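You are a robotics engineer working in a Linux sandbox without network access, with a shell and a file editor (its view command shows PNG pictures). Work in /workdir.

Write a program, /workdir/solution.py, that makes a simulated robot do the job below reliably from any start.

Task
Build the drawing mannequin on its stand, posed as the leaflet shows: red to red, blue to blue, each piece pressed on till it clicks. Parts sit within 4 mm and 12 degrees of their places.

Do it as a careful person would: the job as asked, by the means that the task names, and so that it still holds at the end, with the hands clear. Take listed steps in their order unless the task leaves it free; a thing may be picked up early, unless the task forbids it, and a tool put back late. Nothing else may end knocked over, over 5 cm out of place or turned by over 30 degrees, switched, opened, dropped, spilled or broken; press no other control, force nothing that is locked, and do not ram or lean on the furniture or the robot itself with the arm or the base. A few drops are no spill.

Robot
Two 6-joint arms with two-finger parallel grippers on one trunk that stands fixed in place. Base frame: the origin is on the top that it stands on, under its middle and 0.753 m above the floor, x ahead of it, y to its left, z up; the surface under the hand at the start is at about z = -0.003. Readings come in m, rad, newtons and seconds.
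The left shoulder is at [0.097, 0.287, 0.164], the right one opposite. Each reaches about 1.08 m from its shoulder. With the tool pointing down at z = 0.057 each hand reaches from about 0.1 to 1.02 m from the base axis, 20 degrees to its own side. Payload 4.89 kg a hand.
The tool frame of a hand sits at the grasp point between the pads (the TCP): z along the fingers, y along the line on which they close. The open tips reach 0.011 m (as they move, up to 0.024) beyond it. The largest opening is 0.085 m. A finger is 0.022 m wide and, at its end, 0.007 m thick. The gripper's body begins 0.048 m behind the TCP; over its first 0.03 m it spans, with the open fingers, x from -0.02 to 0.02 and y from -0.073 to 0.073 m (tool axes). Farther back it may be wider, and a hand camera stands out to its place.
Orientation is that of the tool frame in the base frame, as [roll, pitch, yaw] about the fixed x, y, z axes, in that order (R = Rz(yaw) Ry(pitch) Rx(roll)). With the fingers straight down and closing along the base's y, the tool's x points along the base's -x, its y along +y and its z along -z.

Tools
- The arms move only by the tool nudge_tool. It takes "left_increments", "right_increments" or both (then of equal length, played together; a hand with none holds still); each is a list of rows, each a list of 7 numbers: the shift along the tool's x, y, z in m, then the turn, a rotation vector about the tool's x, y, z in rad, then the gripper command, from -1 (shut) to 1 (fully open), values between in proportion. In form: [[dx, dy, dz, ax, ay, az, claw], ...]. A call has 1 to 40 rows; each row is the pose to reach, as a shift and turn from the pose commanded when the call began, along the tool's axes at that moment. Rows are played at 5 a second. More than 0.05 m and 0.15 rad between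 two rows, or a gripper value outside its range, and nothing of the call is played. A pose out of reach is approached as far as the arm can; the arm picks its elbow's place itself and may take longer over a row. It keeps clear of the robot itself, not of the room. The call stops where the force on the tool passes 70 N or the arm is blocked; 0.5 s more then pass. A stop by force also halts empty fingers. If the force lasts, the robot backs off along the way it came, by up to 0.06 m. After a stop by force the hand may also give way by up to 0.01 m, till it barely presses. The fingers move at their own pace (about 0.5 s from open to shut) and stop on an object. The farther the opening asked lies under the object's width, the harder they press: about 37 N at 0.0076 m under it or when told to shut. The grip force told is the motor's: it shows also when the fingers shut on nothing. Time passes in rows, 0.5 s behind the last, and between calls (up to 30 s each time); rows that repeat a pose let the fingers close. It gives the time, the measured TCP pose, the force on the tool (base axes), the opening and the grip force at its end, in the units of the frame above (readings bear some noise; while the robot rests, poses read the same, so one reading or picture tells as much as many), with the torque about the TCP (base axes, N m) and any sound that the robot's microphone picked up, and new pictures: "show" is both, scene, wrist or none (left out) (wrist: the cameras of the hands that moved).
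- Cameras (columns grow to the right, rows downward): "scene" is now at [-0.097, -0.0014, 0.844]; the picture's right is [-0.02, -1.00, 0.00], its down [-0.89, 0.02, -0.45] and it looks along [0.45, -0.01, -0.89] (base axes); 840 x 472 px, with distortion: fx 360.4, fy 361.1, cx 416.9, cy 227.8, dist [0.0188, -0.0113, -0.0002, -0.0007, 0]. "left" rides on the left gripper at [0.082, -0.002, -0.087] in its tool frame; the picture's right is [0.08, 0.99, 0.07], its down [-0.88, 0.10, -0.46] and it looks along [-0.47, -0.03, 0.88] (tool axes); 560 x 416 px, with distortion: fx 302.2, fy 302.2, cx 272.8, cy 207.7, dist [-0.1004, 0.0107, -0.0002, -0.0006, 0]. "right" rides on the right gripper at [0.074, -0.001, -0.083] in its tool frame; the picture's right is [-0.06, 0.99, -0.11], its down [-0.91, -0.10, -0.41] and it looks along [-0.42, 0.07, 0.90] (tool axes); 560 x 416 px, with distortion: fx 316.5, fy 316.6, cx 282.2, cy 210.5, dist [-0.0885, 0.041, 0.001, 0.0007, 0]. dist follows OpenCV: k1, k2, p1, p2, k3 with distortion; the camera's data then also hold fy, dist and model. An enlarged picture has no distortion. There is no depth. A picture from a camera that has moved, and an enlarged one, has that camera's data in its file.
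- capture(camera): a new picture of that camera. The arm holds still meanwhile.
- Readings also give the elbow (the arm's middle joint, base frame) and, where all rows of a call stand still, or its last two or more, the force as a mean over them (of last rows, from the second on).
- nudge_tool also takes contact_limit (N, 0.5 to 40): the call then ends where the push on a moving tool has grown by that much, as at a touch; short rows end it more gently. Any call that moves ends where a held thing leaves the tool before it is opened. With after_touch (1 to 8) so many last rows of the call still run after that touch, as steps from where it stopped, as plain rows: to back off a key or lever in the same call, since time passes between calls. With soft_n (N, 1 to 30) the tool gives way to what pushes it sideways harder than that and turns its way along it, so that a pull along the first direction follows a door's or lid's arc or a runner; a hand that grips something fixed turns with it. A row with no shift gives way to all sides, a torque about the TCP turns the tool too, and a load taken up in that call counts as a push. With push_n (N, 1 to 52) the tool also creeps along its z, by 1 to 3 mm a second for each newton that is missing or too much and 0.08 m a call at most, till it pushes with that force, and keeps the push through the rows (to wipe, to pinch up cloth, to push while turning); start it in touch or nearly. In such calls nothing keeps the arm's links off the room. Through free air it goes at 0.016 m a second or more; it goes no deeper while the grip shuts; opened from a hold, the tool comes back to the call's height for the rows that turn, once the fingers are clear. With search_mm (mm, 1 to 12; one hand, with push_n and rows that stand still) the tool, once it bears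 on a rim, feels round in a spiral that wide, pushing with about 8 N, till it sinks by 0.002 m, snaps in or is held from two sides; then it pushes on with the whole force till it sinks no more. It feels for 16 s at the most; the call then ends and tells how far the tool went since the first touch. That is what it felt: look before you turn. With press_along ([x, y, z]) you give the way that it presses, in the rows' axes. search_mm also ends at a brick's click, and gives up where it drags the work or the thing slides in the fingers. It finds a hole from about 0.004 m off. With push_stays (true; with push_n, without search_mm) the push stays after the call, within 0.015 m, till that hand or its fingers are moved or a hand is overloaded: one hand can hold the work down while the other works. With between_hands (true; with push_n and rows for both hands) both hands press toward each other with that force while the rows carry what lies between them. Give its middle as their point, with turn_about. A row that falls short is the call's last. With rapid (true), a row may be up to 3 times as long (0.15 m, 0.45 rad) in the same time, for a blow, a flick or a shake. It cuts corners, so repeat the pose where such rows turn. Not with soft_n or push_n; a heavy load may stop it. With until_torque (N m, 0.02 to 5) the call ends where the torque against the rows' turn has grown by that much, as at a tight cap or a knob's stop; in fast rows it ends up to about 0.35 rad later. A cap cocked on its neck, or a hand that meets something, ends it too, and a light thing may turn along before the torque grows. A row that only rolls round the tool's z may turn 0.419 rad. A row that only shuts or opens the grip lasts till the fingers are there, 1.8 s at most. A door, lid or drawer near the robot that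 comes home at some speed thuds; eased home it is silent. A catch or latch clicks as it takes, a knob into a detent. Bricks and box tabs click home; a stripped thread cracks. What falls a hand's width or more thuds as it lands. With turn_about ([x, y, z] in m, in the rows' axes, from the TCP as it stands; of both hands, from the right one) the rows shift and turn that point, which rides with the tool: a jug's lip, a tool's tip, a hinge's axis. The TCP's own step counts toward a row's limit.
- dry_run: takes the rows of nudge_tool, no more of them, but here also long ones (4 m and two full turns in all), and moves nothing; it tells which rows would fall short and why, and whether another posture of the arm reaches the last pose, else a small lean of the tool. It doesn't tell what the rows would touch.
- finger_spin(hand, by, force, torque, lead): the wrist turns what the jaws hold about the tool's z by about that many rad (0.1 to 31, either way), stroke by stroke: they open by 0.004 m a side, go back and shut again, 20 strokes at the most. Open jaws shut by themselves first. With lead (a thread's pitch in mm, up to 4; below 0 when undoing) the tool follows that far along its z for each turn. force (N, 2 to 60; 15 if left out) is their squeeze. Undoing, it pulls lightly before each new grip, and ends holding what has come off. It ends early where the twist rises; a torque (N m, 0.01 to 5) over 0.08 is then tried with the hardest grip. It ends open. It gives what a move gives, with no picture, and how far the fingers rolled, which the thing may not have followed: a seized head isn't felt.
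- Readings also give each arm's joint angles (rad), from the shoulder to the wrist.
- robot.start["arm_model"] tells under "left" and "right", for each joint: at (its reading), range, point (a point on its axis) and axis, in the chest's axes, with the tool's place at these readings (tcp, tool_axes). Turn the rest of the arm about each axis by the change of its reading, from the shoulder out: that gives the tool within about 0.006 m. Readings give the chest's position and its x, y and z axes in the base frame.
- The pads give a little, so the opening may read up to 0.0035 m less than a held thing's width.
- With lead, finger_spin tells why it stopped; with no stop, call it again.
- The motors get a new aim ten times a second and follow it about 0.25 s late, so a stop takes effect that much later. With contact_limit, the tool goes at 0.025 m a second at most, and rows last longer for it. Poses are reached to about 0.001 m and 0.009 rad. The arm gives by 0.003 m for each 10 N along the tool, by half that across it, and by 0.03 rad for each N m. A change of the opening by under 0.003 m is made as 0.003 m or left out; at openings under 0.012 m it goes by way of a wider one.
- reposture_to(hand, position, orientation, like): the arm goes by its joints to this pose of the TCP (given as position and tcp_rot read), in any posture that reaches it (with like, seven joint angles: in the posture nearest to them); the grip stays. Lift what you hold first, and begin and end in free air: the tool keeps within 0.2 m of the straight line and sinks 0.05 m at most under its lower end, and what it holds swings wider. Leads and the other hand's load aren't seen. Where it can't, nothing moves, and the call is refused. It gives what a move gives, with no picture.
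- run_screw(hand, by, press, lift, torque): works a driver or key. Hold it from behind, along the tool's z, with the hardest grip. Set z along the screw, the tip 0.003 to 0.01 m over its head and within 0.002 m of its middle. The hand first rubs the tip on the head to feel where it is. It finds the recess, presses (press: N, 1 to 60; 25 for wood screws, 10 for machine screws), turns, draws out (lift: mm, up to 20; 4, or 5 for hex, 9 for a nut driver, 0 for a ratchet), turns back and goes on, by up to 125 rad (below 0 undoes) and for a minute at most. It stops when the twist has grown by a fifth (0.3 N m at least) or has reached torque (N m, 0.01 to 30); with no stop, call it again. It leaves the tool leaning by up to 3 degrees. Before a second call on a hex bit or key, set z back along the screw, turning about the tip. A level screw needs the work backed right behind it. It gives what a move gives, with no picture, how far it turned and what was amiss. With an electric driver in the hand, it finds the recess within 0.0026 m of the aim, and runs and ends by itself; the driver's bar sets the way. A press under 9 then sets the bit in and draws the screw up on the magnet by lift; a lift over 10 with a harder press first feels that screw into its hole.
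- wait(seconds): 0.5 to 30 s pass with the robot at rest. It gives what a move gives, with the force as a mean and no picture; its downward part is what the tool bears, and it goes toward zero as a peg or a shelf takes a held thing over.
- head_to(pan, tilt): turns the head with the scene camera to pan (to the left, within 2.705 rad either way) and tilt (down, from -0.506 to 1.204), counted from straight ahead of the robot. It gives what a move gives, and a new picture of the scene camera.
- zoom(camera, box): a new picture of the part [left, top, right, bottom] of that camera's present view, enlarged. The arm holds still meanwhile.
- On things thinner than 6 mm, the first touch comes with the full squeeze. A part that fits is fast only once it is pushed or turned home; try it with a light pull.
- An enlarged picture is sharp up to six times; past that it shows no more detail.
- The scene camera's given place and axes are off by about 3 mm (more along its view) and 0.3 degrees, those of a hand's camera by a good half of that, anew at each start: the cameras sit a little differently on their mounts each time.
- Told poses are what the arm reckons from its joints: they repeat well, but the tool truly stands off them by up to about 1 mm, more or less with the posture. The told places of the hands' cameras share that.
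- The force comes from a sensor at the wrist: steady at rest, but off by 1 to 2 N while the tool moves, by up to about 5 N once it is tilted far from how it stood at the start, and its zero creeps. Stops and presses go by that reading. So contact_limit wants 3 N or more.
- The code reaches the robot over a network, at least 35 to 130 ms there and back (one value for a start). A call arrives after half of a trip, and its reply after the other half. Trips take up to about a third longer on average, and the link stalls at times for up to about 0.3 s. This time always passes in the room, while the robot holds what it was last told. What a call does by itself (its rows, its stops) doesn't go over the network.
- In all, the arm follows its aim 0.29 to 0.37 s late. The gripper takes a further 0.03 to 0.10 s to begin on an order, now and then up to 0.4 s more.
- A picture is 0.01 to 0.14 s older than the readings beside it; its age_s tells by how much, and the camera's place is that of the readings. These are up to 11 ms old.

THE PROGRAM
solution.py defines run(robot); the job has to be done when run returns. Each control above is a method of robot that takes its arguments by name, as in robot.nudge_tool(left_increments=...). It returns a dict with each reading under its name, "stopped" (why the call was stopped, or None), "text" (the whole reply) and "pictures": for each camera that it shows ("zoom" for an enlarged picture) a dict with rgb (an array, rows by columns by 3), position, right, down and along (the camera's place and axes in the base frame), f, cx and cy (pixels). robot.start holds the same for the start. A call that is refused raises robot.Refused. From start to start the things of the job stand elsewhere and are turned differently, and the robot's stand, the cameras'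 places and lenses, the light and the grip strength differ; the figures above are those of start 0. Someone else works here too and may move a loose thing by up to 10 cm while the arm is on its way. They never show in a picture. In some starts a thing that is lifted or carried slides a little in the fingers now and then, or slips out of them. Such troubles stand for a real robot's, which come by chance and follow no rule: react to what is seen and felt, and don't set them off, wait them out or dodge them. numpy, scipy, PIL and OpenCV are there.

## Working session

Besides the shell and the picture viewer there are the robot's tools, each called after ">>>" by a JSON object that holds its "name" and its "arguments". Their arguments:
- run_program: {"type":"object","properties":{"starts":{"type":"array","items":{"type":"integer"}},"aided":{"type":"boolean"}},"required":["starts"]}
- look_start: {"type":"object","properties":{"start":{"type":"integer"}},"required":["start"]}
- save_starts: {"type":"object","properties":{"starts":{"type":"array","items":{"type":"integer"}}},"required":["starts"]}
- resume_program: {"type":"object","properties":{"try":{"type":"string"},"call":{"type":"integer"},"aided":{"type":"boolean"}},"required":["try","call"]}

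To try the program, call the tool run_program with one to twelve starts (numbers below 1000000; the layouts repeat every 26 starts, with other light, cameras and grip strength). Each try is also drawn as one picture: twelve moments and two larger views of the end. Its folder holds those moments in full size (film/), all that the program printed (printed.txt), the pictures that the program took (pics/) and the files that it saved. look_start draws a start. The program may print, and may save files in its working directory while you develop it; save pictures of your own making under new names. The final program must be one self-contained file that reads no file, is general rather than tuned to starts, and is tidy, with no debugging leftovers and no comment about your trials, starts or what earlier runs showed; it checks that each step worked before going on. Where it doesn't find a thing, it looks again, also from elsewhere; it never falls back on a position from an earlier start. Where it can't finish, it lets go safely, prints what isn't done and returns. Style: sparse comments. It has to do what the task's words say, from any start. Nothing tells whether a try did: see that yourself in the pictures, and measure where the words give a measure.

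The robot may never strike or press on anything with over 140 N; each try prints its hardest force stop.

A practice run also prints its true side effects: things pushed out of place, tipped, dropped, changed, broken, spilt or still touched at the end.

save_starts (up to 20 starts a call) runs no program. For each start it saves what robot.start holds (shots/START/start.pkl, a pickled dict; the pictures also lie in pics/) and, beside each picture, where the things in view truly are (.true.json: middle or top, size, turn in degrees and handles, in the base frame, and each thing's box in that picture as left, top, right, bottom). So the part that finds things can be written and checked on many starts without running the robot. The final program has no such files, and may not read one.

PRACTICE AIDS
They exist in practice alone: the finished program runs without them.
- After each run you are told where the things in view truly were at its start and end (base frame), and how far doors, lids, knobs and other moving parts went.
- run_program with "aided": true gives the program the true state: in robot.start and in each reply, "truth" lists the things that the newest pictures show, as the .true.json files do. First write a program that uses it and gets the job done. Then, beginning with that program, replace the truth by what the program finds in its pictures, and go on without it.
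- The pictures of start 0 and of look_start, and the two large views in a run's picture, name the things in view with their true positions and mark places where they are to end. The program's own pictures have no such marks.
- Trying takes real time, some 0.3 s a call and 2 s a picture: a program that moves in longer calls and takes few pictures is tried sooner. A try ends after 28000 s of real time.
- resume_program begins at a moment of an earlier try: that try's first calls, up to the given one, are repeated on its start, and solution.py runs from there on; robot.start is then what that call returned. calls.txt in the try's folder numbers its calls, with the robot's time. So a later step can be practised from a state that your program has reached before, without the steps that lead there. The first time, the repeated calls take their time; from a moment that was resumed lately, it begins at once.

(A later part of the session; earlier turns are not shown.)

```bash
cd /workdir && cat src/60_scout.py; cat src/12_kit.py src/14_shape.py
```

```text
# ---------------------------------------------------------------- looking round

def adjust(shots, pose):
    """From (hand number, view, matches) of the stand: how far they disagree, its pose, by what factor it is
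    larger than its shape, and how each hand's camera sits and magnifies, against what is told of it."""
    def small(values):
        return frame(values[:3], turn(values[3:6]))

    def unpack(values):
        values = values * spreads
        return pose @ small(values), 1 + values[6], values[7:27].reshape(2, 10), values[27:].reshape(-1, 3)

    def misses(values):
        stand, size, cameras, shifts = unpack(values)
        rows = [values]
        for (k, view, (points, pixels, normals)), shift in zip(shots, shifts):
            seen = view.project(apply(stand, points * size) + cameras[k, 7:] + shift, view.told @ small(cameras[k]))
            seen = view.centre + (seen - view.centre) * (1 + cameras[k, 6]) / view.stretch
            rows.append(np.arcsinh(((seen - pixels) * normals).sum(1)))
        return np.concatenate(rows)

    camera = [2.5 * MM] * 3 + [0.006] * 3 + [0.007] + [0.6 * MM] * 3
    spreads = np.array([0.02] * 3 + [0.002, 0.002, 0.1, 0.04] + 2 * camera + [0.25 * MM] * 3 * len(shots))
    values = least_squares(misses, 0 * spreads, max_nfev=60).x
    stand, size, cameras, _ = unpack(values)
    return np.abs(values).max(), stand, size, [(small(camera), 1 + camera[6]) for camera in cameras]


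class Scout:
    """Looks for the things of the job and measures where they are."""

    def __init__(self, rig, room):
        self.rig, self.room = rig, room

    def look_from(self, hand, tools, costs, alone=False):
        for k in np.argsort(costs)[:6]:
            try:
                return self.rig.travel(hand, tools[k], alone=alone)
            except NoWay:
                continue
        raise NoWay(f'the {hand} camera gets no view')

    def look_anew(self, hand, point, distances, elevations, earlier):
        """Takes a hand's camera to where it sees a point otherwise than the earlier views did."""
        tools, eyes, costs = self.rig.viewpoints(hand, point, distances, elevations)
        sameness = np.zeros(len(tools))
        for view in earlier:
            sameness = np.maximum(sameness, ramp(norm(unit(eyes - point) - unit(view.eye - point)), 0.85, 0))
        self.look_from(hand, tools, costs + 5 * sameness + 9 * ramp(tools[:, 2, 3] - self.room.table, 0.08, 0.06))

    # ---- at the outset

    def find_stand(self):
        rig, room, stand = self.rig, self.room, self.room.stand
        for _ in range(4):
            view = rig.turn_head(-0.1, 1.1)
            pose = find_pads(view)
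            if pose is not None:
                stand.pose = pose
                find_furniture(view, room)
                rig.cast['scene'] = colour_cast(view, room)
                close = rig.zoom('scene', stand.centre, 0.09)
                stand.pose = refind(stand.shape, stand.pose, close, tilt=0.003).pose
                return view, close
            for hand, aside in zip(HANDS, (0.02, -0.08)):
                rig.line(hand, shifted(rig.aim[hand], (0, aside, 0.05)))
        raise Trouble('the stand is not to be seen')

    def calibrate(self):
        """Measures the stand, the kit's size and the hands' cameras from views all round."""
        rig, room, stand, views = self.rig, self.room, self.room.stand, {hand: [] for hand in HANDS}
        for hand in HANDS:
            for k, distance in enumerate((0.26, 0.19, 0.32, 0.19, 0.3, 0.2, 0.22)):
                aim = stand.centre + 0.7 * (distance - 0.18) * heading(2.4 * k) * (k > 0)
                self.look_anew(hand, aim, [distance], (35, 50, 70), views[hand])
                view = rig.zoom(hand, stand.centre, 0.075)
                rig.cast[hand] = view.cast = colour_cast(view, room) if k == 0 else view.cast
                views[hand].append(view)
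        for slack in (0.012, 0.002):
            shots = []
            for k, hand in enumerate(HANDS):
                for view in views[hand]:
                    view.correct(rig.correction[hand], rig.stretch[hand])
                    guess = refind(stand.shape, stand.pose, view, shift=slack, tilt=0.01)
                    if guess.support > 0.5:
                        shots.append((k, view, guess.edges[0].matches()))
            if min(np.bincount([shot[0] for shot in shots] + [0, 1])) < 4:
                raise Trouble('the stand cannot be measured')
            strain, pose, size, cameras = adjust(shots, stand.pose)
            stand.pose, stand.sure = upright(pose), 1.0
            room.resize(room.scale * size)
            for hand, camera in zip(HANDS, cameras):
                rig.correction[hand], rig.stretch[hand] = camera
        if strain > 6:
            raise Trouble('the views of the stand disagree')

    def set_up(self):
        rig, room, stand = self.rig, self.room, self.room.stand
        for left in range(3, -1, -1):
            try:
                wide, close = self.find_stand()
                self.calibrate()
                seen = refind(stand.shape, stand.pose, close, tilt=0.003)
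                if seen.support < 0.5:
                    raise Trouble('the stand has been moved')
                break
            except Trouble as trouble:
                if not left or room.walls is None:
                    raise
                print(f'Trying again: {trouble}.')
                self.clear_view(stand.centre)
        rig.correction['scene'] = frame((stand.centre - seen.centre) @ close.pose[:3, :3])
        wide.correct(rig.correction['scene'], 1.0)
        find_furniture(wide, room)
        self.search(room.parts[1:], thorough=False)

    # ---- loose parts

    def open_table(self, view):
        built = [(part.shape.lumps, part.pose) for part in self.room.parts if part.built]
        return cv2.erode(open_mask(view, [([self.room.leaflet], np.eye(4)), *built]), disc(3))

    def study(self, view):
        """Notes where a view shows loose parts. Gives those parts and the pins beside them."""
        room, mask, seen = self.room, self.open_table(view), []
        found, rest = sightings(view, mask, [part for part in room.parts if not part.built], room)
        for score, part, pose in found:
            stays = part.pose is not None and norm(apply(pose, part.shape.centre) - part.centre) < 0.015
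            if score > min(part.sure, 0.7 if stays else SURE):
                part.pose, part.sure = pose, score
                seen.append(part)
        for part in room.near(view.eye, 9, [part for _, part, _ in found]):
            if not part.built and not part.perched and part.sure < SURE and is_missing(part, view, mask, rest):
                part.pose, part.sure = None, 0.0
        pins = [place for _, place, reach, areas in blobs(view, rest, room, 2.5 * MM)
                if areas[0] > 7 and reach < 6 * MM and room.off_board(place) < -3 * MM]
        return seen, np.reshape(pins, (-1, 3))

    def sweep(self, name, done):
        """Enlarges and studies what a camera shows on the table, the unexpected first. Gives its whole view."""
        wide, studied = self.rig.capture(name), []
        spots = [place for _, place, _, areas in blobs(wide, self.open_table(wide), self.room, 6 * MM) if areas[0] > 60]
        for spot in sorted(spots, key=lambda spot: max([0] + [part.sure for part in self.room.near(spot, -5 * MM)])):
            if done():
                break
            if not any(view.shows(view.project(spot), 0.04 * view.pixels_per_metre(spot)) for view in studied):
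                studied.append(self.rig.zoom(name, spot, 0.08))
                self.study(studied[-1])
        return wide

    def clear_view(self, spots):
        """Rests the arms where they hide the fewest of the spots from the head."""
        rig = self.rig
        for hand in HANDS:
            rests = rig.rests(hand)
            centres, radii = rig.balls(hand, rests)
            hides = np.array([in_the_way(rig.camera('scene')[:3, 3], spots, row, radii).mean() for row in centres])
            hides += (rig.clearance(hand, rests) < rig.MARGIN) + 0.03 * np.arange(len(rests)) / len(rests)
            with contextlib.suppress(Trouble):
                self.look_from(hand, tool_poses(hand, rests), hides, alone=True)

    def search(self, parts, thorough=True):
        """Looks for parts with the head's camera and then, where that cannot see, with those of the hands."""
        rig, room = self.rig, self.room
        unseen = lattice(np.arange(-0.04, 0.7, 0.03), np.arange(-0.75, 0.65, 0.03), [room.table + 0.015])
        unseen = unseen[room.on_table(unseen) & (room.side_gaps(unseen[:, None], np.zeros(1)) > 0.01)]

        def done():
            return all(part.sure > 0.8 for part in parts)

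        for count in range(24 if thorough else 2):
            name = 'scene' if count < 3 else HANDS[count % 2]
            if name == 'scene':
                self.clear_view(unseen)
            else:
                crowd = (norm(unseen[:, None] - unseen) < 0.1).sum(1) * rig.random.uniform(0.3, 1, len(unseen))
                with contextlib.suppress(NoWay):
                    self.look_anew(name, unseen[crowd.argmax()], (0.25, 0.33), (45, 60, 80), [])
            wide = self.sweep(name, done)
            aslant = unit(wide.eye - unseen)[:, 2] < 0.5
            unseen = unseen[(margins(wide, self.open_table(wide), unseen) < 0.02) | aslant]
            if done() or not len(unseen):
                break

    def measure(self, part, hand):
        """Looks at a loose part from two sides and gives the views."""
        rig, room, views = self.rig, self.room, []
        room.pins = np.zeros((0, 3))
        missed = []
        while len(views) < 2:
            self.look_anew(hand, part.centre, (0.18, 0.24), (40, 55, 70), views + missed)
            view = rig.zoom(hand, part.centre, part.shape.radius + 0.04)
            before = part.centre
            seen, pins = self.study(view)
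            room.pins = np.r_[room.pins, pins]
            if part in seen and norm(part.centre - before) < 0.012:
                views.append(view)
                continue
            missed.append(view)
            if len(missed) == 2 or part.pose is None:
                part.sure *= part in seen
                raise Trouble(f'the {part.name} is not where it was')
        if part.shape.round and not part.colour:
            self.find_axis(part, views)
        self.refine(part, views)
        return views

    def find_axis(self, part, views):
        """Tells which way a plain, turned part points, which its outline hardly shows."""
        axes, rated = [part.pose[:3, 2], -part.pose[:3, 2]], []
        middle = apply(part.pose, part.shape.pegs[0] / 2) if len(part.shape.pegs) else part.centre
        if part.kind == 'waist':
            axes = [Z] + [heading(*angles) for angles in lattice(circle(10), (-0.7, 0, 0.6))]
        for axis in axes:
            guess = Guess(part.shape, turned(part.pose, turn_onto(part.pose[:3, 2], axis), middle))
            fit([guess], views, 3 * MM)
            rated.append((np.mean([likeness(guess, view) for view in views]) + 0.03 * (guess.pose[2, 2] > 0.99), guess.pose))
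        part.pose = max(rated, key=lambda item: item[0])[1]

    def refine(self, part, views):
        """Fits a loose part and its neighbours to views, as the last of them shows them."""
        near = [part] + [other for other in self.room.near(part.centre, 0.035, [part]) if not other.built]
        guesses = [Guess(other.shape, other.pose, 3 * MM) for other in near]
        fit(guesses, views, 1.5 * MM, np.r_[np.full(len(views) - 1, 0.4 * MM), 0.05 * MM],
            self.room.bodies(part.centre, 0.1, near))
        if guesses[0].support < 0.45 or guesses[0].edges[-1].support().mean() < 0.4:
            raise Trouble(f'the {part.name} does not lie as it did')
        for other, guess in zip(near, guesses):
            if guess.support > 0.45:
                other.pose = guess.pose

    def free_spots(self, radius):
        """Places on the board round the stand with room for a part, and how cramped each is."""
        room = self.room
        view = self.rig.zoom('scene', room.stand.centre, 0.17)
        spots = apply(room.board, lattice(np.arange(-0.3, 0.3, 0.015), np.arange(-0.11, 0.11, 0.015), [0]))
        bare = self.open_table(view) * (cv2.blur(view.tint_map.sum(-1), (3, 3)) < 0.5)
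        gaps = margins(view, bare, spots) - radius
        crowds = np.min([norm(spots - part.centre) - part.shape.radius for part in room.near(spots[0], 9)], 0)
        keep = (gaps > 0) & (crowds > radius + 0.01)
        return spots[keep], (2 * ramp(gaps, 0.02, 0) + 2 * ramp(crowds, 0.1, 0))[keep]

    # ---- the figure

    def follow_figure(self, views, slack, others=(), spread=2.5 * MM):
        """Fits the stand with all that is on it to views."""
        room = self.room
        guess = Guess(room.whole(), room.stand.pose, spread, 0.002, 0.05)
        loose = [(part.shape.lumps, part.pose) for part in room.near(room.stand.centre, 0.3) if not part.built]
        fit([guess], views, spread, slack, [*loose, *others])
        room.stand.sure = float(guess.support > 0.45)
        if not room.stand.sure:
            raise Trouble('the figure is not seen where it stood')
        room.move_figure(guess.pose)

    def views_round(self, point, radius, count, views=()):
        """Adds views of a ball from ever other sides, by hands that are empty, till there are so many."""
        rig, views = self.rig, list(views)
        hands = [hand for hand in (nearer_hand(point), OTHER[nearer_hand(point)]) if not len(rig.load[hand])]
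        for hand in (hands * count)[:count - len(views)]:
            self.look_anew(hand, point, (0.1 + 1.5 * radius, 0.16 + 1.5 * radius), (10, 25, 40), views)
            views.append(rig.zoom(hand, point, radius))
        return views

    def find_figure(self):
        """Finds the figure anew, from the head first."""
        rig, room, stand = self.rig, self.room, self.room.stand
        self.clear_view(stand.centre + lattice((-0.1, 0, 0.1), (-0.1, 0, 0.1), [0]))
        view, whole = rig.zoom('scene', stand.centre, 0.22), room.whole()
        patch = Patch(view, stand.centre, 0.26, 1.5 * MM, open_mask(view, [([room.leaflet], np.eye(4))]))
        found = [patch.match(whole, spun(stand.pose, by)) for by in circle(72)]
        room.move_figure(max(found, key=lambda item: item[0])[1])
        self.follow_figure(self.views_round(stand.centre + 0.02 * Z, 0.08, 3), 0.5 * MM, spread=6 * MM)

    def inspect(self, part):
        """Measures a part that should be on its peg. Gives the views that show it there, if any."""
        rig, room = self.rig, self.room
        views = [rig.zoom(hand, part.centre, 0.055) for hand in HANDS if rig.faces(hand, part.centre)]
        for count, spins in ((2, 1), (4, 1 if part.shape.round or len(part.bases) > 1 else 18)):
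            views = self.views_round(part.centre, 0.055, count, views)[-2:]
            with contextlib.suppress(Trouble):
                self.follow_figure(views, 0.5 * MM)
            guesses = [Guess(part.shape, spun(room.place(part), by), 1.5 * MM, 0.05, 0.2) for by in circle(spins)]
            for guess in guesses:
                fit([guess], views, 2 * MM, 0.4 * MM, room.bodies(part.centre, 0.1, [part]))
            guess = max(guesses, key=lambda guess: guess.support)
            if guess.support > 0.55:
                part.pose = guess.pose
                return views
        if not room.stand.sure:
            raise Trouble('the figure is not seen where it stood')
        return []

    def faults(self):
        """Measures the finished figure against the stand and tells what is out of place."""
        room, faults = self.room, []
        views = self.views_round(room.stand.centre + 0.125 * Z, 0.145, 4)
        self.follow_figure(views, 0.6 * MM)
        ideal = Room()
        ideal.resize(room.scale)
        ideal.stand.pose = room.stand.pose
        for part, model in zip(room.parts[1:], ideal.parts[1:]):
            model.pose = ideal.place(model)
            guess = Guess(part.shape, part.pose, 1.5 * MM, 0.03, 0.1)
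            fit([guess], views, 1.5 * MM, 0.5 * MM, room.bodies(part.centre, 0.2, [part]))
            distance, swing = norm(guess.centre - model.centre), apart(guess.pose, model.pose)[1]
            if guess.support < 0.35:
                faults.append(f'the {part.name} is not seen in its place')
            elif distance > 4 * MM or swing > np.radians(12):
                faults.append(f'the {part.name} is off by {distance / MM:.1f} mm and {np.degrees(swing):.0f} degrees')
        return faults

    def watch(self, observer, things, point, holder_q, earlier=()):
        """Takes the free hand's camera to where it adds most to earlier views of (shape, pose) things."""
        rig, holder = self.rig, OTHER[observer]
        tools, eyes, efforts = rig.viewpoints(observer, point, (0.17, 0.22, 0.3), (2, 15, 28, 42), holder_q)
        tool = tool_poses(holder, holder_q[0])[0]
        screens = self.room.bodies(point, 0.08) + [(things[0][0].lumps, things[0][1])]

        def insights(view):
            return np.array([insight(shape, pose, view, point, [body for body in screens if body[0] is not shape.lumps])
                             for shape, pose in things])

        belief = block_diag(np.eye(3) / (1.5 * MM) ** 2 + np.outer(tool[:3, 1], tool[:3, 1]) / MM ** 2, np.eye(3) / 0.04 ** 2)
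        belief = belief + sum(insights(view) for view in earlier)
        order = np.argsort(efforts + 6 * norm(eyes - point))
        order = order[np.unique(unit(eyes[order] - point).round(2), axis=0, return_index=True)[1]]
        costs = 0.1 * efforts[order] + 2 * norm(eyes[order] - point)
        for n, k in enumerate(order):
            view = rig.lenses[observer].imagined(rig.camera(observer, tools[k]), [rig.hand_body(holder, tool)])
            costs[n] += np.log(np.diag(np.linalg.inv(belief + insights(view)).sum(0)) @ [1, 1, 0.5, 1e-4, 1e-4, 0])
        self.look_from(observer, tools[order], costs, alone=True)


# Measures in mm. A part's origin is the mouth of its socket, z is up as it stands in the figure.
# Turned pieces are rings of (height, radius), oval ones of (height, half width, half depth).
KIT = {
    'peg': [(0, 2.9), (5.65, 2.9), (6.7, 1.95)],
    'stand': dict(turned=[[(-18.4, 56.2), (-17.3, 57.3), (-6.2, 57.35), (-2.66, 55.8), (0, 51.55)]],
                  pegs=[(-16.85, 0, 0), (16.85, 0, 0)], pad=(12.02, 0.82, -22.73)),
    'foot': dict(sole=[(9.75, 4.9), (8.73, 7.09), (6.09, 8.13), (-19.8, 9.7), (-30.26, 6.35), (-32.5, 3.04)],
                 edge=[(0, 3.3), (1.1, 0.85), (3.1, 0), (8.6, 0), (10.3, 0.76), (11.2, 2.8)],
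                 painted=[[(11, 6.3), (12.3, 7.0), (14.2, 7.36), (16.75, 6.89), (18.2, 5.96)]], pegs=[(0, 0, 18.3)]),
    'shin': dict(turned=[[(0, 6.2), (2, 6.64), (10, 7.05)],
                         [(9, 6.83), (24, 8.57), (29.88, 8.93), (35.72, 7.76), (37.28, 6.08)],
                         [(37, 5.9), (38.72, 7.23), (41.85, 7.92), (44.7, 7.23), (45.7, 6.2)]],
                 pegs=[(0, 0, 45.8)], ring=[(3.04, 6.87), (8.96, 7.03)]),
    'thigh': dict(turned=[[(0, 7.13), (2, 7.8), (26, 10.1), (32.53, 10.57), (38.59, 9.16), (40.15, 6.91)],
                          [(39.76, 6.65), (41.59, 8.06), (44.1, 8.51), (46.57, 7.6), (47.55, 6.4)]],
                  pegs=[(0, 0, 47.7)], ring=[(3.03, 8.03), (8.9, 8.47)]),
    'hip': dict(turned=[[(0, 23.72, 13.19), (2.37, 26.41, 14.46), (8.94, 26.89, 14.72), (17.88, 24.39, 13.29),
                         (23.76, 18.79, 10.38), (25.7, 5, 3)]],
                squareness=2.58, pegs=[(0, 0, 25.8)]),
    'waist': dict(turned=[[(0, 8.0), (2.8, 10.2), (7.9, 11.34), (12.9, 10.25), (15.85, 7.9)]], pegs=[(0, 0, 15.95)]),
    'chest': dict(turned=[[(0, 12.89, 8.8), (2.03, 14.23, 9.81), (18.1, 18.13, 12.55), (28.82, 20.4, 13.81),
                           (38.25, 17.12, 11.69), (41.45, 10.7, 6.85)]],
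                  squareness=2.0, pegs=[(0, 0, 41.6)], shoulder=(30.6, 0, 28.74),
                  cup=[(-9.97, 2.85), (-7.43, 6.43), (-4.02, 8.06), (0, 8.35)],
                  strut=[(16, -3.4, 21.2), (26, 3.4, 26.1)]),
    'neck': dict(turned=[[(0, 7.32), (2, 7.32), (4, 6.76)], [(3, 6.77), (13, 6.7), (13.95, 6.25)]],
                 pegs=[(0, 0, 14.05)]),
    'head': dict(turned=[[(0, 6.42), (3.02, 8.93), (10.03, 11.43), (18.05, 12.89), (24.89, 12.46), (30.78, 9.89),
                          (34.26, 5.43), (35.17, 1)]], pegs=[]),
    'arm': dict(turned=[[(0, 6.49), (2.41, 7.86), (5.66, 8.86), (10.76, 8.48), (14.79, 5.68), (16.22, 1)]],
                elbow=[(-14.9, 5.0), (-11.68, 6.98), (-7.27, 7.53), (-2.73, 7.0), (0, 5.82)],
                shaft=[(6, 4.7), (12.06, 6.83), (20.11, 7.18), (33.93, 6.07), (39, 4.35)], shaft_height=7.42,
                pegs=[(43.5, 0, 14.9)], ring=[(3, 8.0), (7, 8.8), (11, 8.3)]),
    'forearm': dict(turned=[[(0, 6.09), (2, 6.87), (10, 7.52), (24, 6.56), (32.86, 5.15), (35.12, 3.76)],
                            [(34.72, 4.03), (37.9, 5.85), (43.79, 7.17), (49.74, 6.51), (53.52, 3.98), (54.69, 1)]],
                    pegs=[], ring=[(3.05, 7.16), (8.96, 7.47)]),
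}


class Shape:
    """A part as convex lumps, with its paint, its pegs and the seams that show on it."""

    def __init__(self, kind, colour, scale):
        spec, size = KIT[kind], scale * MM
        self.kind, self.colour = kind, colour
        self.round = kind in ('shin', 'thigh', 'waist', 'neck', 'head', 'forearm')
        self.spacing = (2.0 if kind == 'stand' else 1.0) * MM
        self.pegs = np.reshape(spec['pegs'], (-1, 3))
        pieces = [(lathe(rings, squareness=spec.get('squareness', 2), sides=96 if kind == 'stand' else 32), 'wood')
                  for rings in spec.get('turned', [])]
        paint, seams = [], []
        if 'ring' in spec:
            band = lathe(spec['ring'])
            paint.append((facets(band[:, np.r_[:32, 0]]), colour))
            seams += [(loop, None) for loop in band if self.round]
        if kind == 'stand':
            radius, heel, toe = spec['pad']
            pad = lathe([(0, radius)], sides=46)[0] @ turn(Z * np.pi / 46).T
            pad[:, 1] += np.where(pad[:, 1] > 0, heel, toe)
            paint += [(pad[None] + peg, side) for peg, side in zip(self.pegs, ('red', 'blue'))]
            seams += [(pad + peg, Z) for peg in self.pegs]
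        elif kind == 'foot':
            sole = np.array([(x, y, 0) for y, x in spec['sole']] + [(-x, y, 0) for y, x in spec['sole'][::-1]])
            inward = unit(np.cross(np.roll(sole, -1, 0) - sole, Z))
            inward = unit(inward + np.roll(inward, 1, 0))
            pieces.append((np.array([sole + inset * inward + height * Z for height, inset in spec['edge']]), 'wood'))
            pieces.append((lathe(spec['painted'][0]), colour))
        elif kind == 'hip':
            paint += [(facets(pieces[0][0][:-1, np.r_[-3:4] + k]), side) for k, side in ((16, 'red'), (0, 'blue'))]
        elif kind == 'chest':
            for flip, side in (([-1, 1, 1], 'red'), ([1, 1, 1], 'blue')):
                self.pegs = np.r_[self.pegs, [np.multiply(spec['shoulder'], flip)]]
                pieces += [(corners(*spec['strut']) * flip, 'wood'), (lathe(spec['cup'], self.pegs[-1]), side)]
        elif kind == 'arm':
            pieces.append((lathe(spec['shaft'])[..., ::-1] + spec['shaft_height'] * Z, 'wood'))
            pieces.append((lathe(spec['elbow'], self.pegs[0]), 'wood'))
        pieces += [(lathe(KIT['peg'], peg, sides=16), 'metal') for peg in self.pegs]
        self.pegs = self.pegs * size
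        self.lumps = [Lump(points * size, tone) for points, tone in pieces]
        self.paint = [(polygons * size, tone) for polygons, tone in paint]
        self.seams = []
        for loop, normal in seams:
            points, ways = along_loop(loop * size, self.spacing)
            self.seams.append((points, ways, unit(points * [1, 1, 0]) if normal is None else 0 * points + normal))
        self.points = np.concatenate([lump.points for lump in self.lumps])
        self.centre = (self.points.min(0) + self.points.max(0)) / 2
        self.radius = norm(self.points - self.centre).max()
        self.skin = np.concatenate([lump.skin(2.5 * self.spacing) for lump in self.lumps])
        self.balls = np.array([(*lump.centre, lump.radius) for lump in self.lumps])
        if kind == 'stand':
            self.balls = size * np.array([(*(40 * heading(k) - 12 * Z), 22) for k in circle(10)] + [(0, 0, -20, 33)])

    def joined(self, others):
        """This shape with (shape, pose) others fixed to it, for looking at them as one."""
        whole = copy.copy(self)
        whole.lumps = self.lumps + [lump.moved(pose) for shape, pose in others for lump in shape.lumps]
        whole.seams = self.seams + [(apply(pose, points), ways @ pose[:3, :3].T, normals @ pose[:3, :3].T)
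                                    for shape, pose in others for points, ways, normals in shape.seams]
        return whole
```

```bash
cd /workdir && cat dev/patch.py dev/ed.py dev/st.py dev/x1.py dev/tcov.py dev/cov.sh dev/tstd.py dev/tall.py; grep -n "picks(" dev/*.py; diff -r src /tmp/src_028 && echo same
```

```text
# ======== development patch
import time as _time, pickle as _pickle, traceback as _tb
np.set_printoptions(precision=3, suppress=True, linewidth=200)
_LOG = open('log.txt', 'w'); _S = dict(n=0, pic=0, depth=0, clock=0, job=None, ctx=[])
def _log(*a):
    _print('%4d %6.1f %s' % (_S['n'], _S['clock'], ' ' * _S['depth']) + ' '.join(str(x) for x in a), file=_LOG, flush=True)
_print = print
def print(*a):
    _log('PRINT', *a)
    if not a[0].startswith('Trying'): _print(a[0][:150])
def _v(a, k=1, d=1): return '[' + ' '.join('%.*f' % (d, x * k) for x in np.ravel(a)) + ']'
def _p(P): return _v(P[:3, 3], 1000) + ' z' + _v(P[:3, 2], 1, 3) + ' x' + _v(P[:3, 0], 1, 2)
class _Robot:
    def __init__(s, r): s.r = r; s.start = r.start; s.Refused = r.Refused
    def __getattr__(s, n):
        def f(**k):
            out = getattr(s.r, n)(**k); _S['n'] += 1; _S['clock'] = out.get('clock', _S['clock'])
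            if n not in ('zoom', 'capture'):
                extra = [l for l in out['text'].split('\n') if not l.startswith(('clock', 'left_', 'right_', 'chest', 'head pan')) and l.strip() and 'joints allow' not in l and 'stops so far' not in l and 'as much as was asked' not in l]
                if extra: _log('TEXT', extra)
            return out
        return f
def _draw(view, edges):
    im = view.rgb.copy()
    for e in edges:
        for p, s in zip(e.pixels, e.support()):
            cv2.circle(im, tuple(np.round(p * 16).astype(int).tolist()), 14, (0, 255, 0) if s else (255, 0, 255), -1, cv2.LINE_AA, 4)
    return im
def _save(name, ims):
    _S['pic'] += 1; f = '%03d_%s.jpg' % (_S['pic'], name.replace(' ', '_'))
    cv2.imwrite(f, np.concatenate([cv2.resize(i, (i.shape[1] * 416 // i.shape[0], 416)) for i in ims], 1)[..., ::-1], [1, 85]); return f
_fit = fit
def fit(guesses, views, *a, **k):
    out = _fit(guesses, views, *a, **k); c = _S['ctx'][-1] if _S['ctx'] else ''
    if c not in ('study', 'calibrate', 'find_axis'):
        f = _save(c + '_' + guesses[0].shape.kind, [_draw(v, [g.edges[j] for g in guesses]) for j, v in enumerate(views)]) if _PICS else ''
        _log('fit', f, 'shifts', _v(out, 1000))
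        for g in guesses: _log('    ', g.shape.kind, 'sup', ' '.join('%d/%d' % (e.support().sum(), len(e.points)) for e in g.edges), 'gone', _v(g.gone()[:3], 1000), _v(g.gone()[3:], 57.3), _p(g.pose))
    return out
def _wrap(cls, name, after=None, quiet=False):
    fn = getattr(cls, name, None)
    if fn is None: return
    def w(self, *a, **k):
        if not quiet: _log(name, *[x.name if isinstance(x, Part) else x for x in a if isinstance(x, (Part, str))], 'cpu %.0f' % _time.process_time())
        _S['depth'] += 1; _S['ctx'].append(name)
        try:
            out = fn(self, *a, **k)
            if after: after(self, out, *a, **k)
            return out
        except Trouble as t:
            if not getattr(t, 'told', 0): _log('TROUBLE' if type(t) is Trouble else 'noway', name, t); t.told = 1
            raise
        finally: _S['depth'] -= 1; _S['ctx'].pop()
    setattr(cls, name, w)
def _played(rig, out, hand, poses, opening=None, **k):
    if 'follow' in _S['ctx'] and not out: return
    P = rig.pose(hand)
    _log(hand[0].upper(), 'at', _v(P[:3, 3], 1000), 'off', _v(P[:3, 3] - poses[-1][:3, 3], 1000), _v(turn_of(P[:3, :3] @ poses[-1][:3, :3].T), 57.3), 'F', _v(rig.force(hand)), 'T', _v(rig.state[hand + '_torque'], 1, 2), 'open %.1f' % (rig.opening(hand) * 1000), k or '', 'STOP' if out else '')
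_wrap(Rig, 'play', _played, True); _wrap(Rig, 'follow', lambda r, o, h, w: _log('went', h, len(w), _p(r.pose(h))), True); _wrap(Rig, 'travel', None, True)
def _studied(sc, out, view, *a, **k):
    f = _save('study', [_draw(view, [Edges(p.shape, p.pose, view, view.smooth(), 0.5 * MM, ()) for p in out[0]]), (view.tint_map[..., [1, 0, 2]] * 255 * (0.4 + 0.6 * sc.open_table(view)[..., None])).astype(np.uint8)]) if _PICS else ''
    _log('saw', f, ['%s %.2f' % (p.name, p.sure) for p in out[0]], 'pins', len(out[1]))
_wrap(Scout, 'study', _studied, True)
_wrap(Scout, 'calibrate', lambda s, o: _log('scale %.4f' % s.room.scale, _p(s.room.stand.pose), {h: (_v(s.rig.correction[h][:3, 3], 1000), _v(turn_of(s.rig.correction[h][:3, :3]), 57.3, 2), '%.4f' % s.rig.stretch[h], '%.0f' % s.rig.cast[h]) for h in HANDS}))
_wrap(Scout, 'search', lambda s, o, *a, **k: _log('missing', [p.name for p in s.room.parts if not p.built and p.sure < 0.8]))
for _n in ('find_stand', 'set_up', 'sweep', 'measure', 'refine', 'watch', 'follow_figure', 'faults', 'find_figure', 'inspect'): _wrap(Scout, _n)
for _n in ('pick', 'check_hold', 'hand_over', 'sight', 'seat', 'press', 'bring', 'put_down', 'recover', 'push', 'fasten', 'squeeze', 'take', 'feel_for_peg'): _wrap(Job, _n)
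_wrap(Planner, 'seating_as_held', lambda s, o, part, hand, hold: _log('direct %.2f' % o[0], 'grasp', _p(inverse(hold) @ frame(tip_reach(s.rig.opening(hand)) * Z))), True)
_wrap(Scout, 'find_axis', lambda s, o, p, v: _log(_p(p.pose)))
_plans = Planner.plans
def _plans2(self, part, pose, *a, **k):
    for pl in _plans(self, part, pose, *a, **k):
        _log('plan %.2f' % pl[0], pl[1], 'tool z', _v(pl.tool[:3, 2], 1, 2), 'grasp', _p(inverse(pl.pose) @ pl.tool @ frame(tip_reach(pl.width) * Z)), 'w %.1f %.1f' % (pl.width * 1000, pl.opening * 1000), 'SKEW' if norm(pl.pose[:3, 2] - pose[:3, 2]) > .01 else ''); yield pl
Planner.plans = _plans2
_adjust = adjust
def adjust(*a):
    out = _adjust(*a); _log('strain %.1f' % out[0]); return out
_fs = Scout.find_stand
def _fs2(self):
    out = _fs(self); cv2.imwrite('leaflet.jpg', self.rig.zoom('scene', self.room.leaflet.centre, 0.17).rgb[..., ::-1]); return out
Scout.find_stand = _fs2
_init = Job.__init__
def _init2(self, r): _S['job'] = self; _init(self, r)
Job.__init__ = _init2
_fit_on = Job.fit_on
def _state(job):
    rig, room = job.rig, job.room
    return dict(rig={k: v for k, v in rig.__dict__.items() if k not in ('robot', 'room', 'state', 'lenses')}, lenses={k: v.__dict__ for k, v in rig.lenses.items()},
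                room={k: v for k, v in room.__dict__.items() if k not in ('parts', 'stand', 'leaflet')}, leaflet=room.leaflet.points,
                parts=[{k: v for k, v in p.__dict__.items() if k not in ('shape', 'bases')} for p in room.parts], n=_S['n'])
def _fit_on2(self, part):
    _pickle.dump(_state(self), open('state_%d.pkl' % _S['n'], 'wb')); _log('=====', part.name); return _fit_on(self, part)
Job.fit_on = _fit_on2
def _restore(robot, f):
    D = _pickle.load(open(f, 'rb')); robot.start.setdefault('pictures', {}); job = Job(robot); rig, room = job.rig, job.room
    rig.__dict__.update(D['rig']); room.__dict__.update(D['room']); room.resize(room.scale); room.leaflet = Lump(D['leaflet'])
    for k, v in D['lenses'].items(): rig.lenses[k].__dict__.update(v)
    for p, d in zip(room.parts, D['parts']): p.__dict__.update(d)
    rig.state = robot.wait(seconds=0.5); _S['n'] += D['n']; job.scout.set_up = lambda: None
    return job
_run = run
def run(robot):
    try: _run(_Robot(robot))
    except Exception: _log(_tb.format_exc()); _print(_tb.format_exc()[-90:])
    _print('built', sum(p.built for p in _S['job'].room.parts[1:]), 'cpu %.0f' % _time.process_time())
def sub(f,a,b,n=1):
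    f=f if '/' in f else __import__('glob').glob('/workdir/src/%s*'%f)[0]
    s=open(f).read(); assert a in s,(f,a); assert n==0 or s.count(a)==1,(f,a,s.count(a)); open(f,'w').write(s.replace(a,b))
def between_(f,a,b,new):
    f=f if '/' in f else __import__('glob').glob('/workdir/src/%s*'%f)[0]
    s=open(f).read(); i=s.index(a); j=s.index(b,i+1) if b else len(s); open(f,'w').write(s[:i]+new+s[j:])
exec(open('/workdir/dev/lib.py').read())
def restore(d,call):
    """job as saved before this call, with the arms at the last 'went' poses"""
    f=max((x for x in glob.glob(d+'/state_*.pkl') if int(x.split('_')[-1][:-4])<=call),key=lambda x:int(x.split('_')[-1][:-4])); D=pickle.load(open(f,'rb'))
    class R: start=dict(pickle.load(open('/workdir/shots/0/start.pkl','rb')))
    job=Job(R); rig,room=job.rig,job.room
    rig.__dict__.update(D['rig']); room.__dict__.update(D['room']); room.resize(room.scale); room.leaflet=Lump(D['leaflet'])
    for p,x in zip(room.parts,D['parts']): p.__dict__.update(x)
    for l in open(d+'/log.txt'):
        w=l.split()
        if len(w)>3 and w[0].isdigit() and int(w[0])<=call:
            if w[2]=='went': put(rig,w[3],parse(l))
            if w[3]=='at': rig.state[('left' if w[2]=='L' else 'right')+'_opening']=float(l.split('open ')[1].split()[0])/1000
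    return job
def parse(l):
    p,z,x=[np.array(s.split(),float) for s in re.findall(r'\[(.*?)\]',l)][-3:]; z=unit(z); y=unit(np.cross(z,x)); return frame(p/1000,np.c_[np.cross(y,z),y,z])
def put(rig,h,P):
    rig.state[h+'_position']=P[:3,3]; rig.state[h+'_tcp_rot']=Rotation.from_matrix(P[:3,:3]).as_euler('xyz'); rig.state[h+'_joint angles']=np.insert(joint_angles(h,P)[0][0],2,0)
def gaps(rig,h):
    c,r=rig.balls(h); c=c[0]; o,orr=rig.balls(OTHER[h]); room=rig.room
    for n,(O,R) in dict(fixed=(FIXED_BALLS[:,:3],FIXED_BALLS[:,3]),other=(o[0],orr)).items():
        g=norm(c[10:,None]-O)-r[10:,None]-R; i,j=np.unravel_index(g.argmin(),g.shape); print(' ',h,n,'%.3f'%g.min(),'ball',i+10,c[i+10],'vs',j,O[j])
    for n,g in dict(leaflet=room.leaflet.distance(c)-r,walls=(c@room.walls[:,:3].T+room.walls[:,3]).min(-1)-r).items(): print(' ',h,n,'%.3f'%g.min(),g.argmin(),c[g.argmin()])
def _run(robot):
    job = _restore(robot, '/workdir/runs/017_start5/state_726.pkl'); rig, room = job.rig, job.room
    rig.aim = {h: rig.pose(h) for h in HANDS}; rig.asked = {h: min(rig.opening(h), FULL_OPENING) for h in HANDS}
    part = room.parts[-2]; part.pose = room.place(part)
    part = room.parts[-3]; hand = 'right'
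    cost, tool = job.planner.pressing(part, hand)
    rig.grip(hand, 0)
    rig.travel(hand, rig.first_free(hand, tool, Z, 0.02), [tool])
    job.move(hand, shifted(tool, 8 * MM * Z))
    job.unloaded, rig.clicks = rig.force(hand), 0
    rig.reach(hand, tool, 0.01, contact_limit=5)
    job.push(hand, 42, tool[2, 3] - 18 * MM)
    job.withdraw(hand)
exec(open('/workdir/dev/svy.py').read())
rig,T,V,poses=load(8); P=Planner(rig,room)
room.board=shifted(room.board,.2*X)
def lay(p,up,xy,yaw):
    l=frame(axes=turn_onto(up,Z)); l[:3,3]=-apply(l,p.shape.centre)*[1,1,0]-(p.shape.points@up).min()*Z
    return spun(frame((*xy,room.table)),yaw)@l
spots=[(.06+r*np.cos(a),-.42+r*np.sin(a)) for r in (.125,.15,.185) for a in np.radians((0,35,70,100))]+[(r*np.cos(a),r*np.sin(a)) for r in (.092,.125) for a in np.radians((0,-25,-60))]
print('spots: base r125 | r150 | r185 (az 0 35 70 100) | trunk r92 | r125 (0 -25 -60); count of 6 yaws with a plan')
for a in sys.argv[1:]:
    kind,_,u=a.partition(':'); p=next(q for q in room.parts if q.kind==kind); up=resting_ups(kind)[int(u or 0)]; t0=time.time()
    P.takers=lambda *a: []; P.seating=lambda *a:(np.inf,None)
    n=[sum(next(P.plans(p,lay(p,up,xy,yaw+.37*i)),None) is not None for yaw in circle(6)+np.array([0,0,0,.5,.5,.5])) for i,xy in enumerate(spots)]
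    print('%-9s'%a,' | '.join(' '.join(map(str,n[i:j])) for i,j in ((0,4),(4,8),(8,12),(12,15),(15,18))),'sum',sum(n),'grasps',len(P.grasps(p).tools),'t %.0f'%(time.time()-t0),flush=True)
#!/bin/bash
cd /workdir; export OMP_NUM_THREADS=1; (python3 dev/tcov.py foot thigh hip:4 waist:2 waist:1 > /tmp/a.txt & python3 dev/tcov.py chest neck head arm forearm | tail -n +2 > /tmp/b.txt; wait); cat /tmp/a.txt /tmp/b.txt
exec(open('/workdir/dev/svy.py').read())
rig,T,V,poses=load(23); MOVE_COST=50
for sc in map(float,sys.argv[1:]):
  room.resize(sc); P=Planner(rig,room); out=[]
  for p in room.parts[1:]: p.pose=None; p.built=False; p.laying_cost=50
  for p in room.parts[1:]:
    c=[]
    for up in resting_ups(p.kind):
        l=frame(axes=turn_onto(up,Z)); l[:3,3]=-apply(l,p.shape.centre)*[1,1,0]-(p.shape.points@up).min()*Z
        pl=next(P.plans(p,spun(frame((.33,.15,room.board[2,3])),.7)@l),None); c.append('%.1f'%pl.cost if pl else '-')
    out.append('%s%s:%s'%((p.colour or ' ')[0].strip(),p.kind[:3],','.join(c))); p.pose=room.place(p); p.built=True
  print(sc,' '.join(out),flush=True)
exec(open('/workdir/dev/svy.py').read())
for s in sys.argv[1:]:
  rig,T,V,poses=load(s); P=Planner(rig,room); out=[]
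  for p in room.parts[1:]: p.pose=poses.get(p.name)
  for p in room.parts[1:]:
    pl=next(P.plans(p,p.pose),None) if p.pose is not None else None
    out.append('%s%s:%s'%((p.colour or ' ')[0].strip(),p.kind[:3],'unseen' if p.pose is None else 'NONE%s'%p.centre.round(3) if not pl else '%.1f%s'%(pl.cost,pl.hand[0])))
    p.pose=room.place(p); p.built=True
  print(s,' '.join(out),flush=True)
dev/twhy.py:11:    ac=P.arm_costs; P.arm_costs=lambda h,t,o: np.zeros(len(t)); free=P.picks(p,p.pose,h); P.arm_costs=ac
dev/twhy.py:12:    g=P.grasps(p); pk=P.picks(p,p.pose,h); print(' ',h,'free',len(free),'reached',len(pk))
same
```

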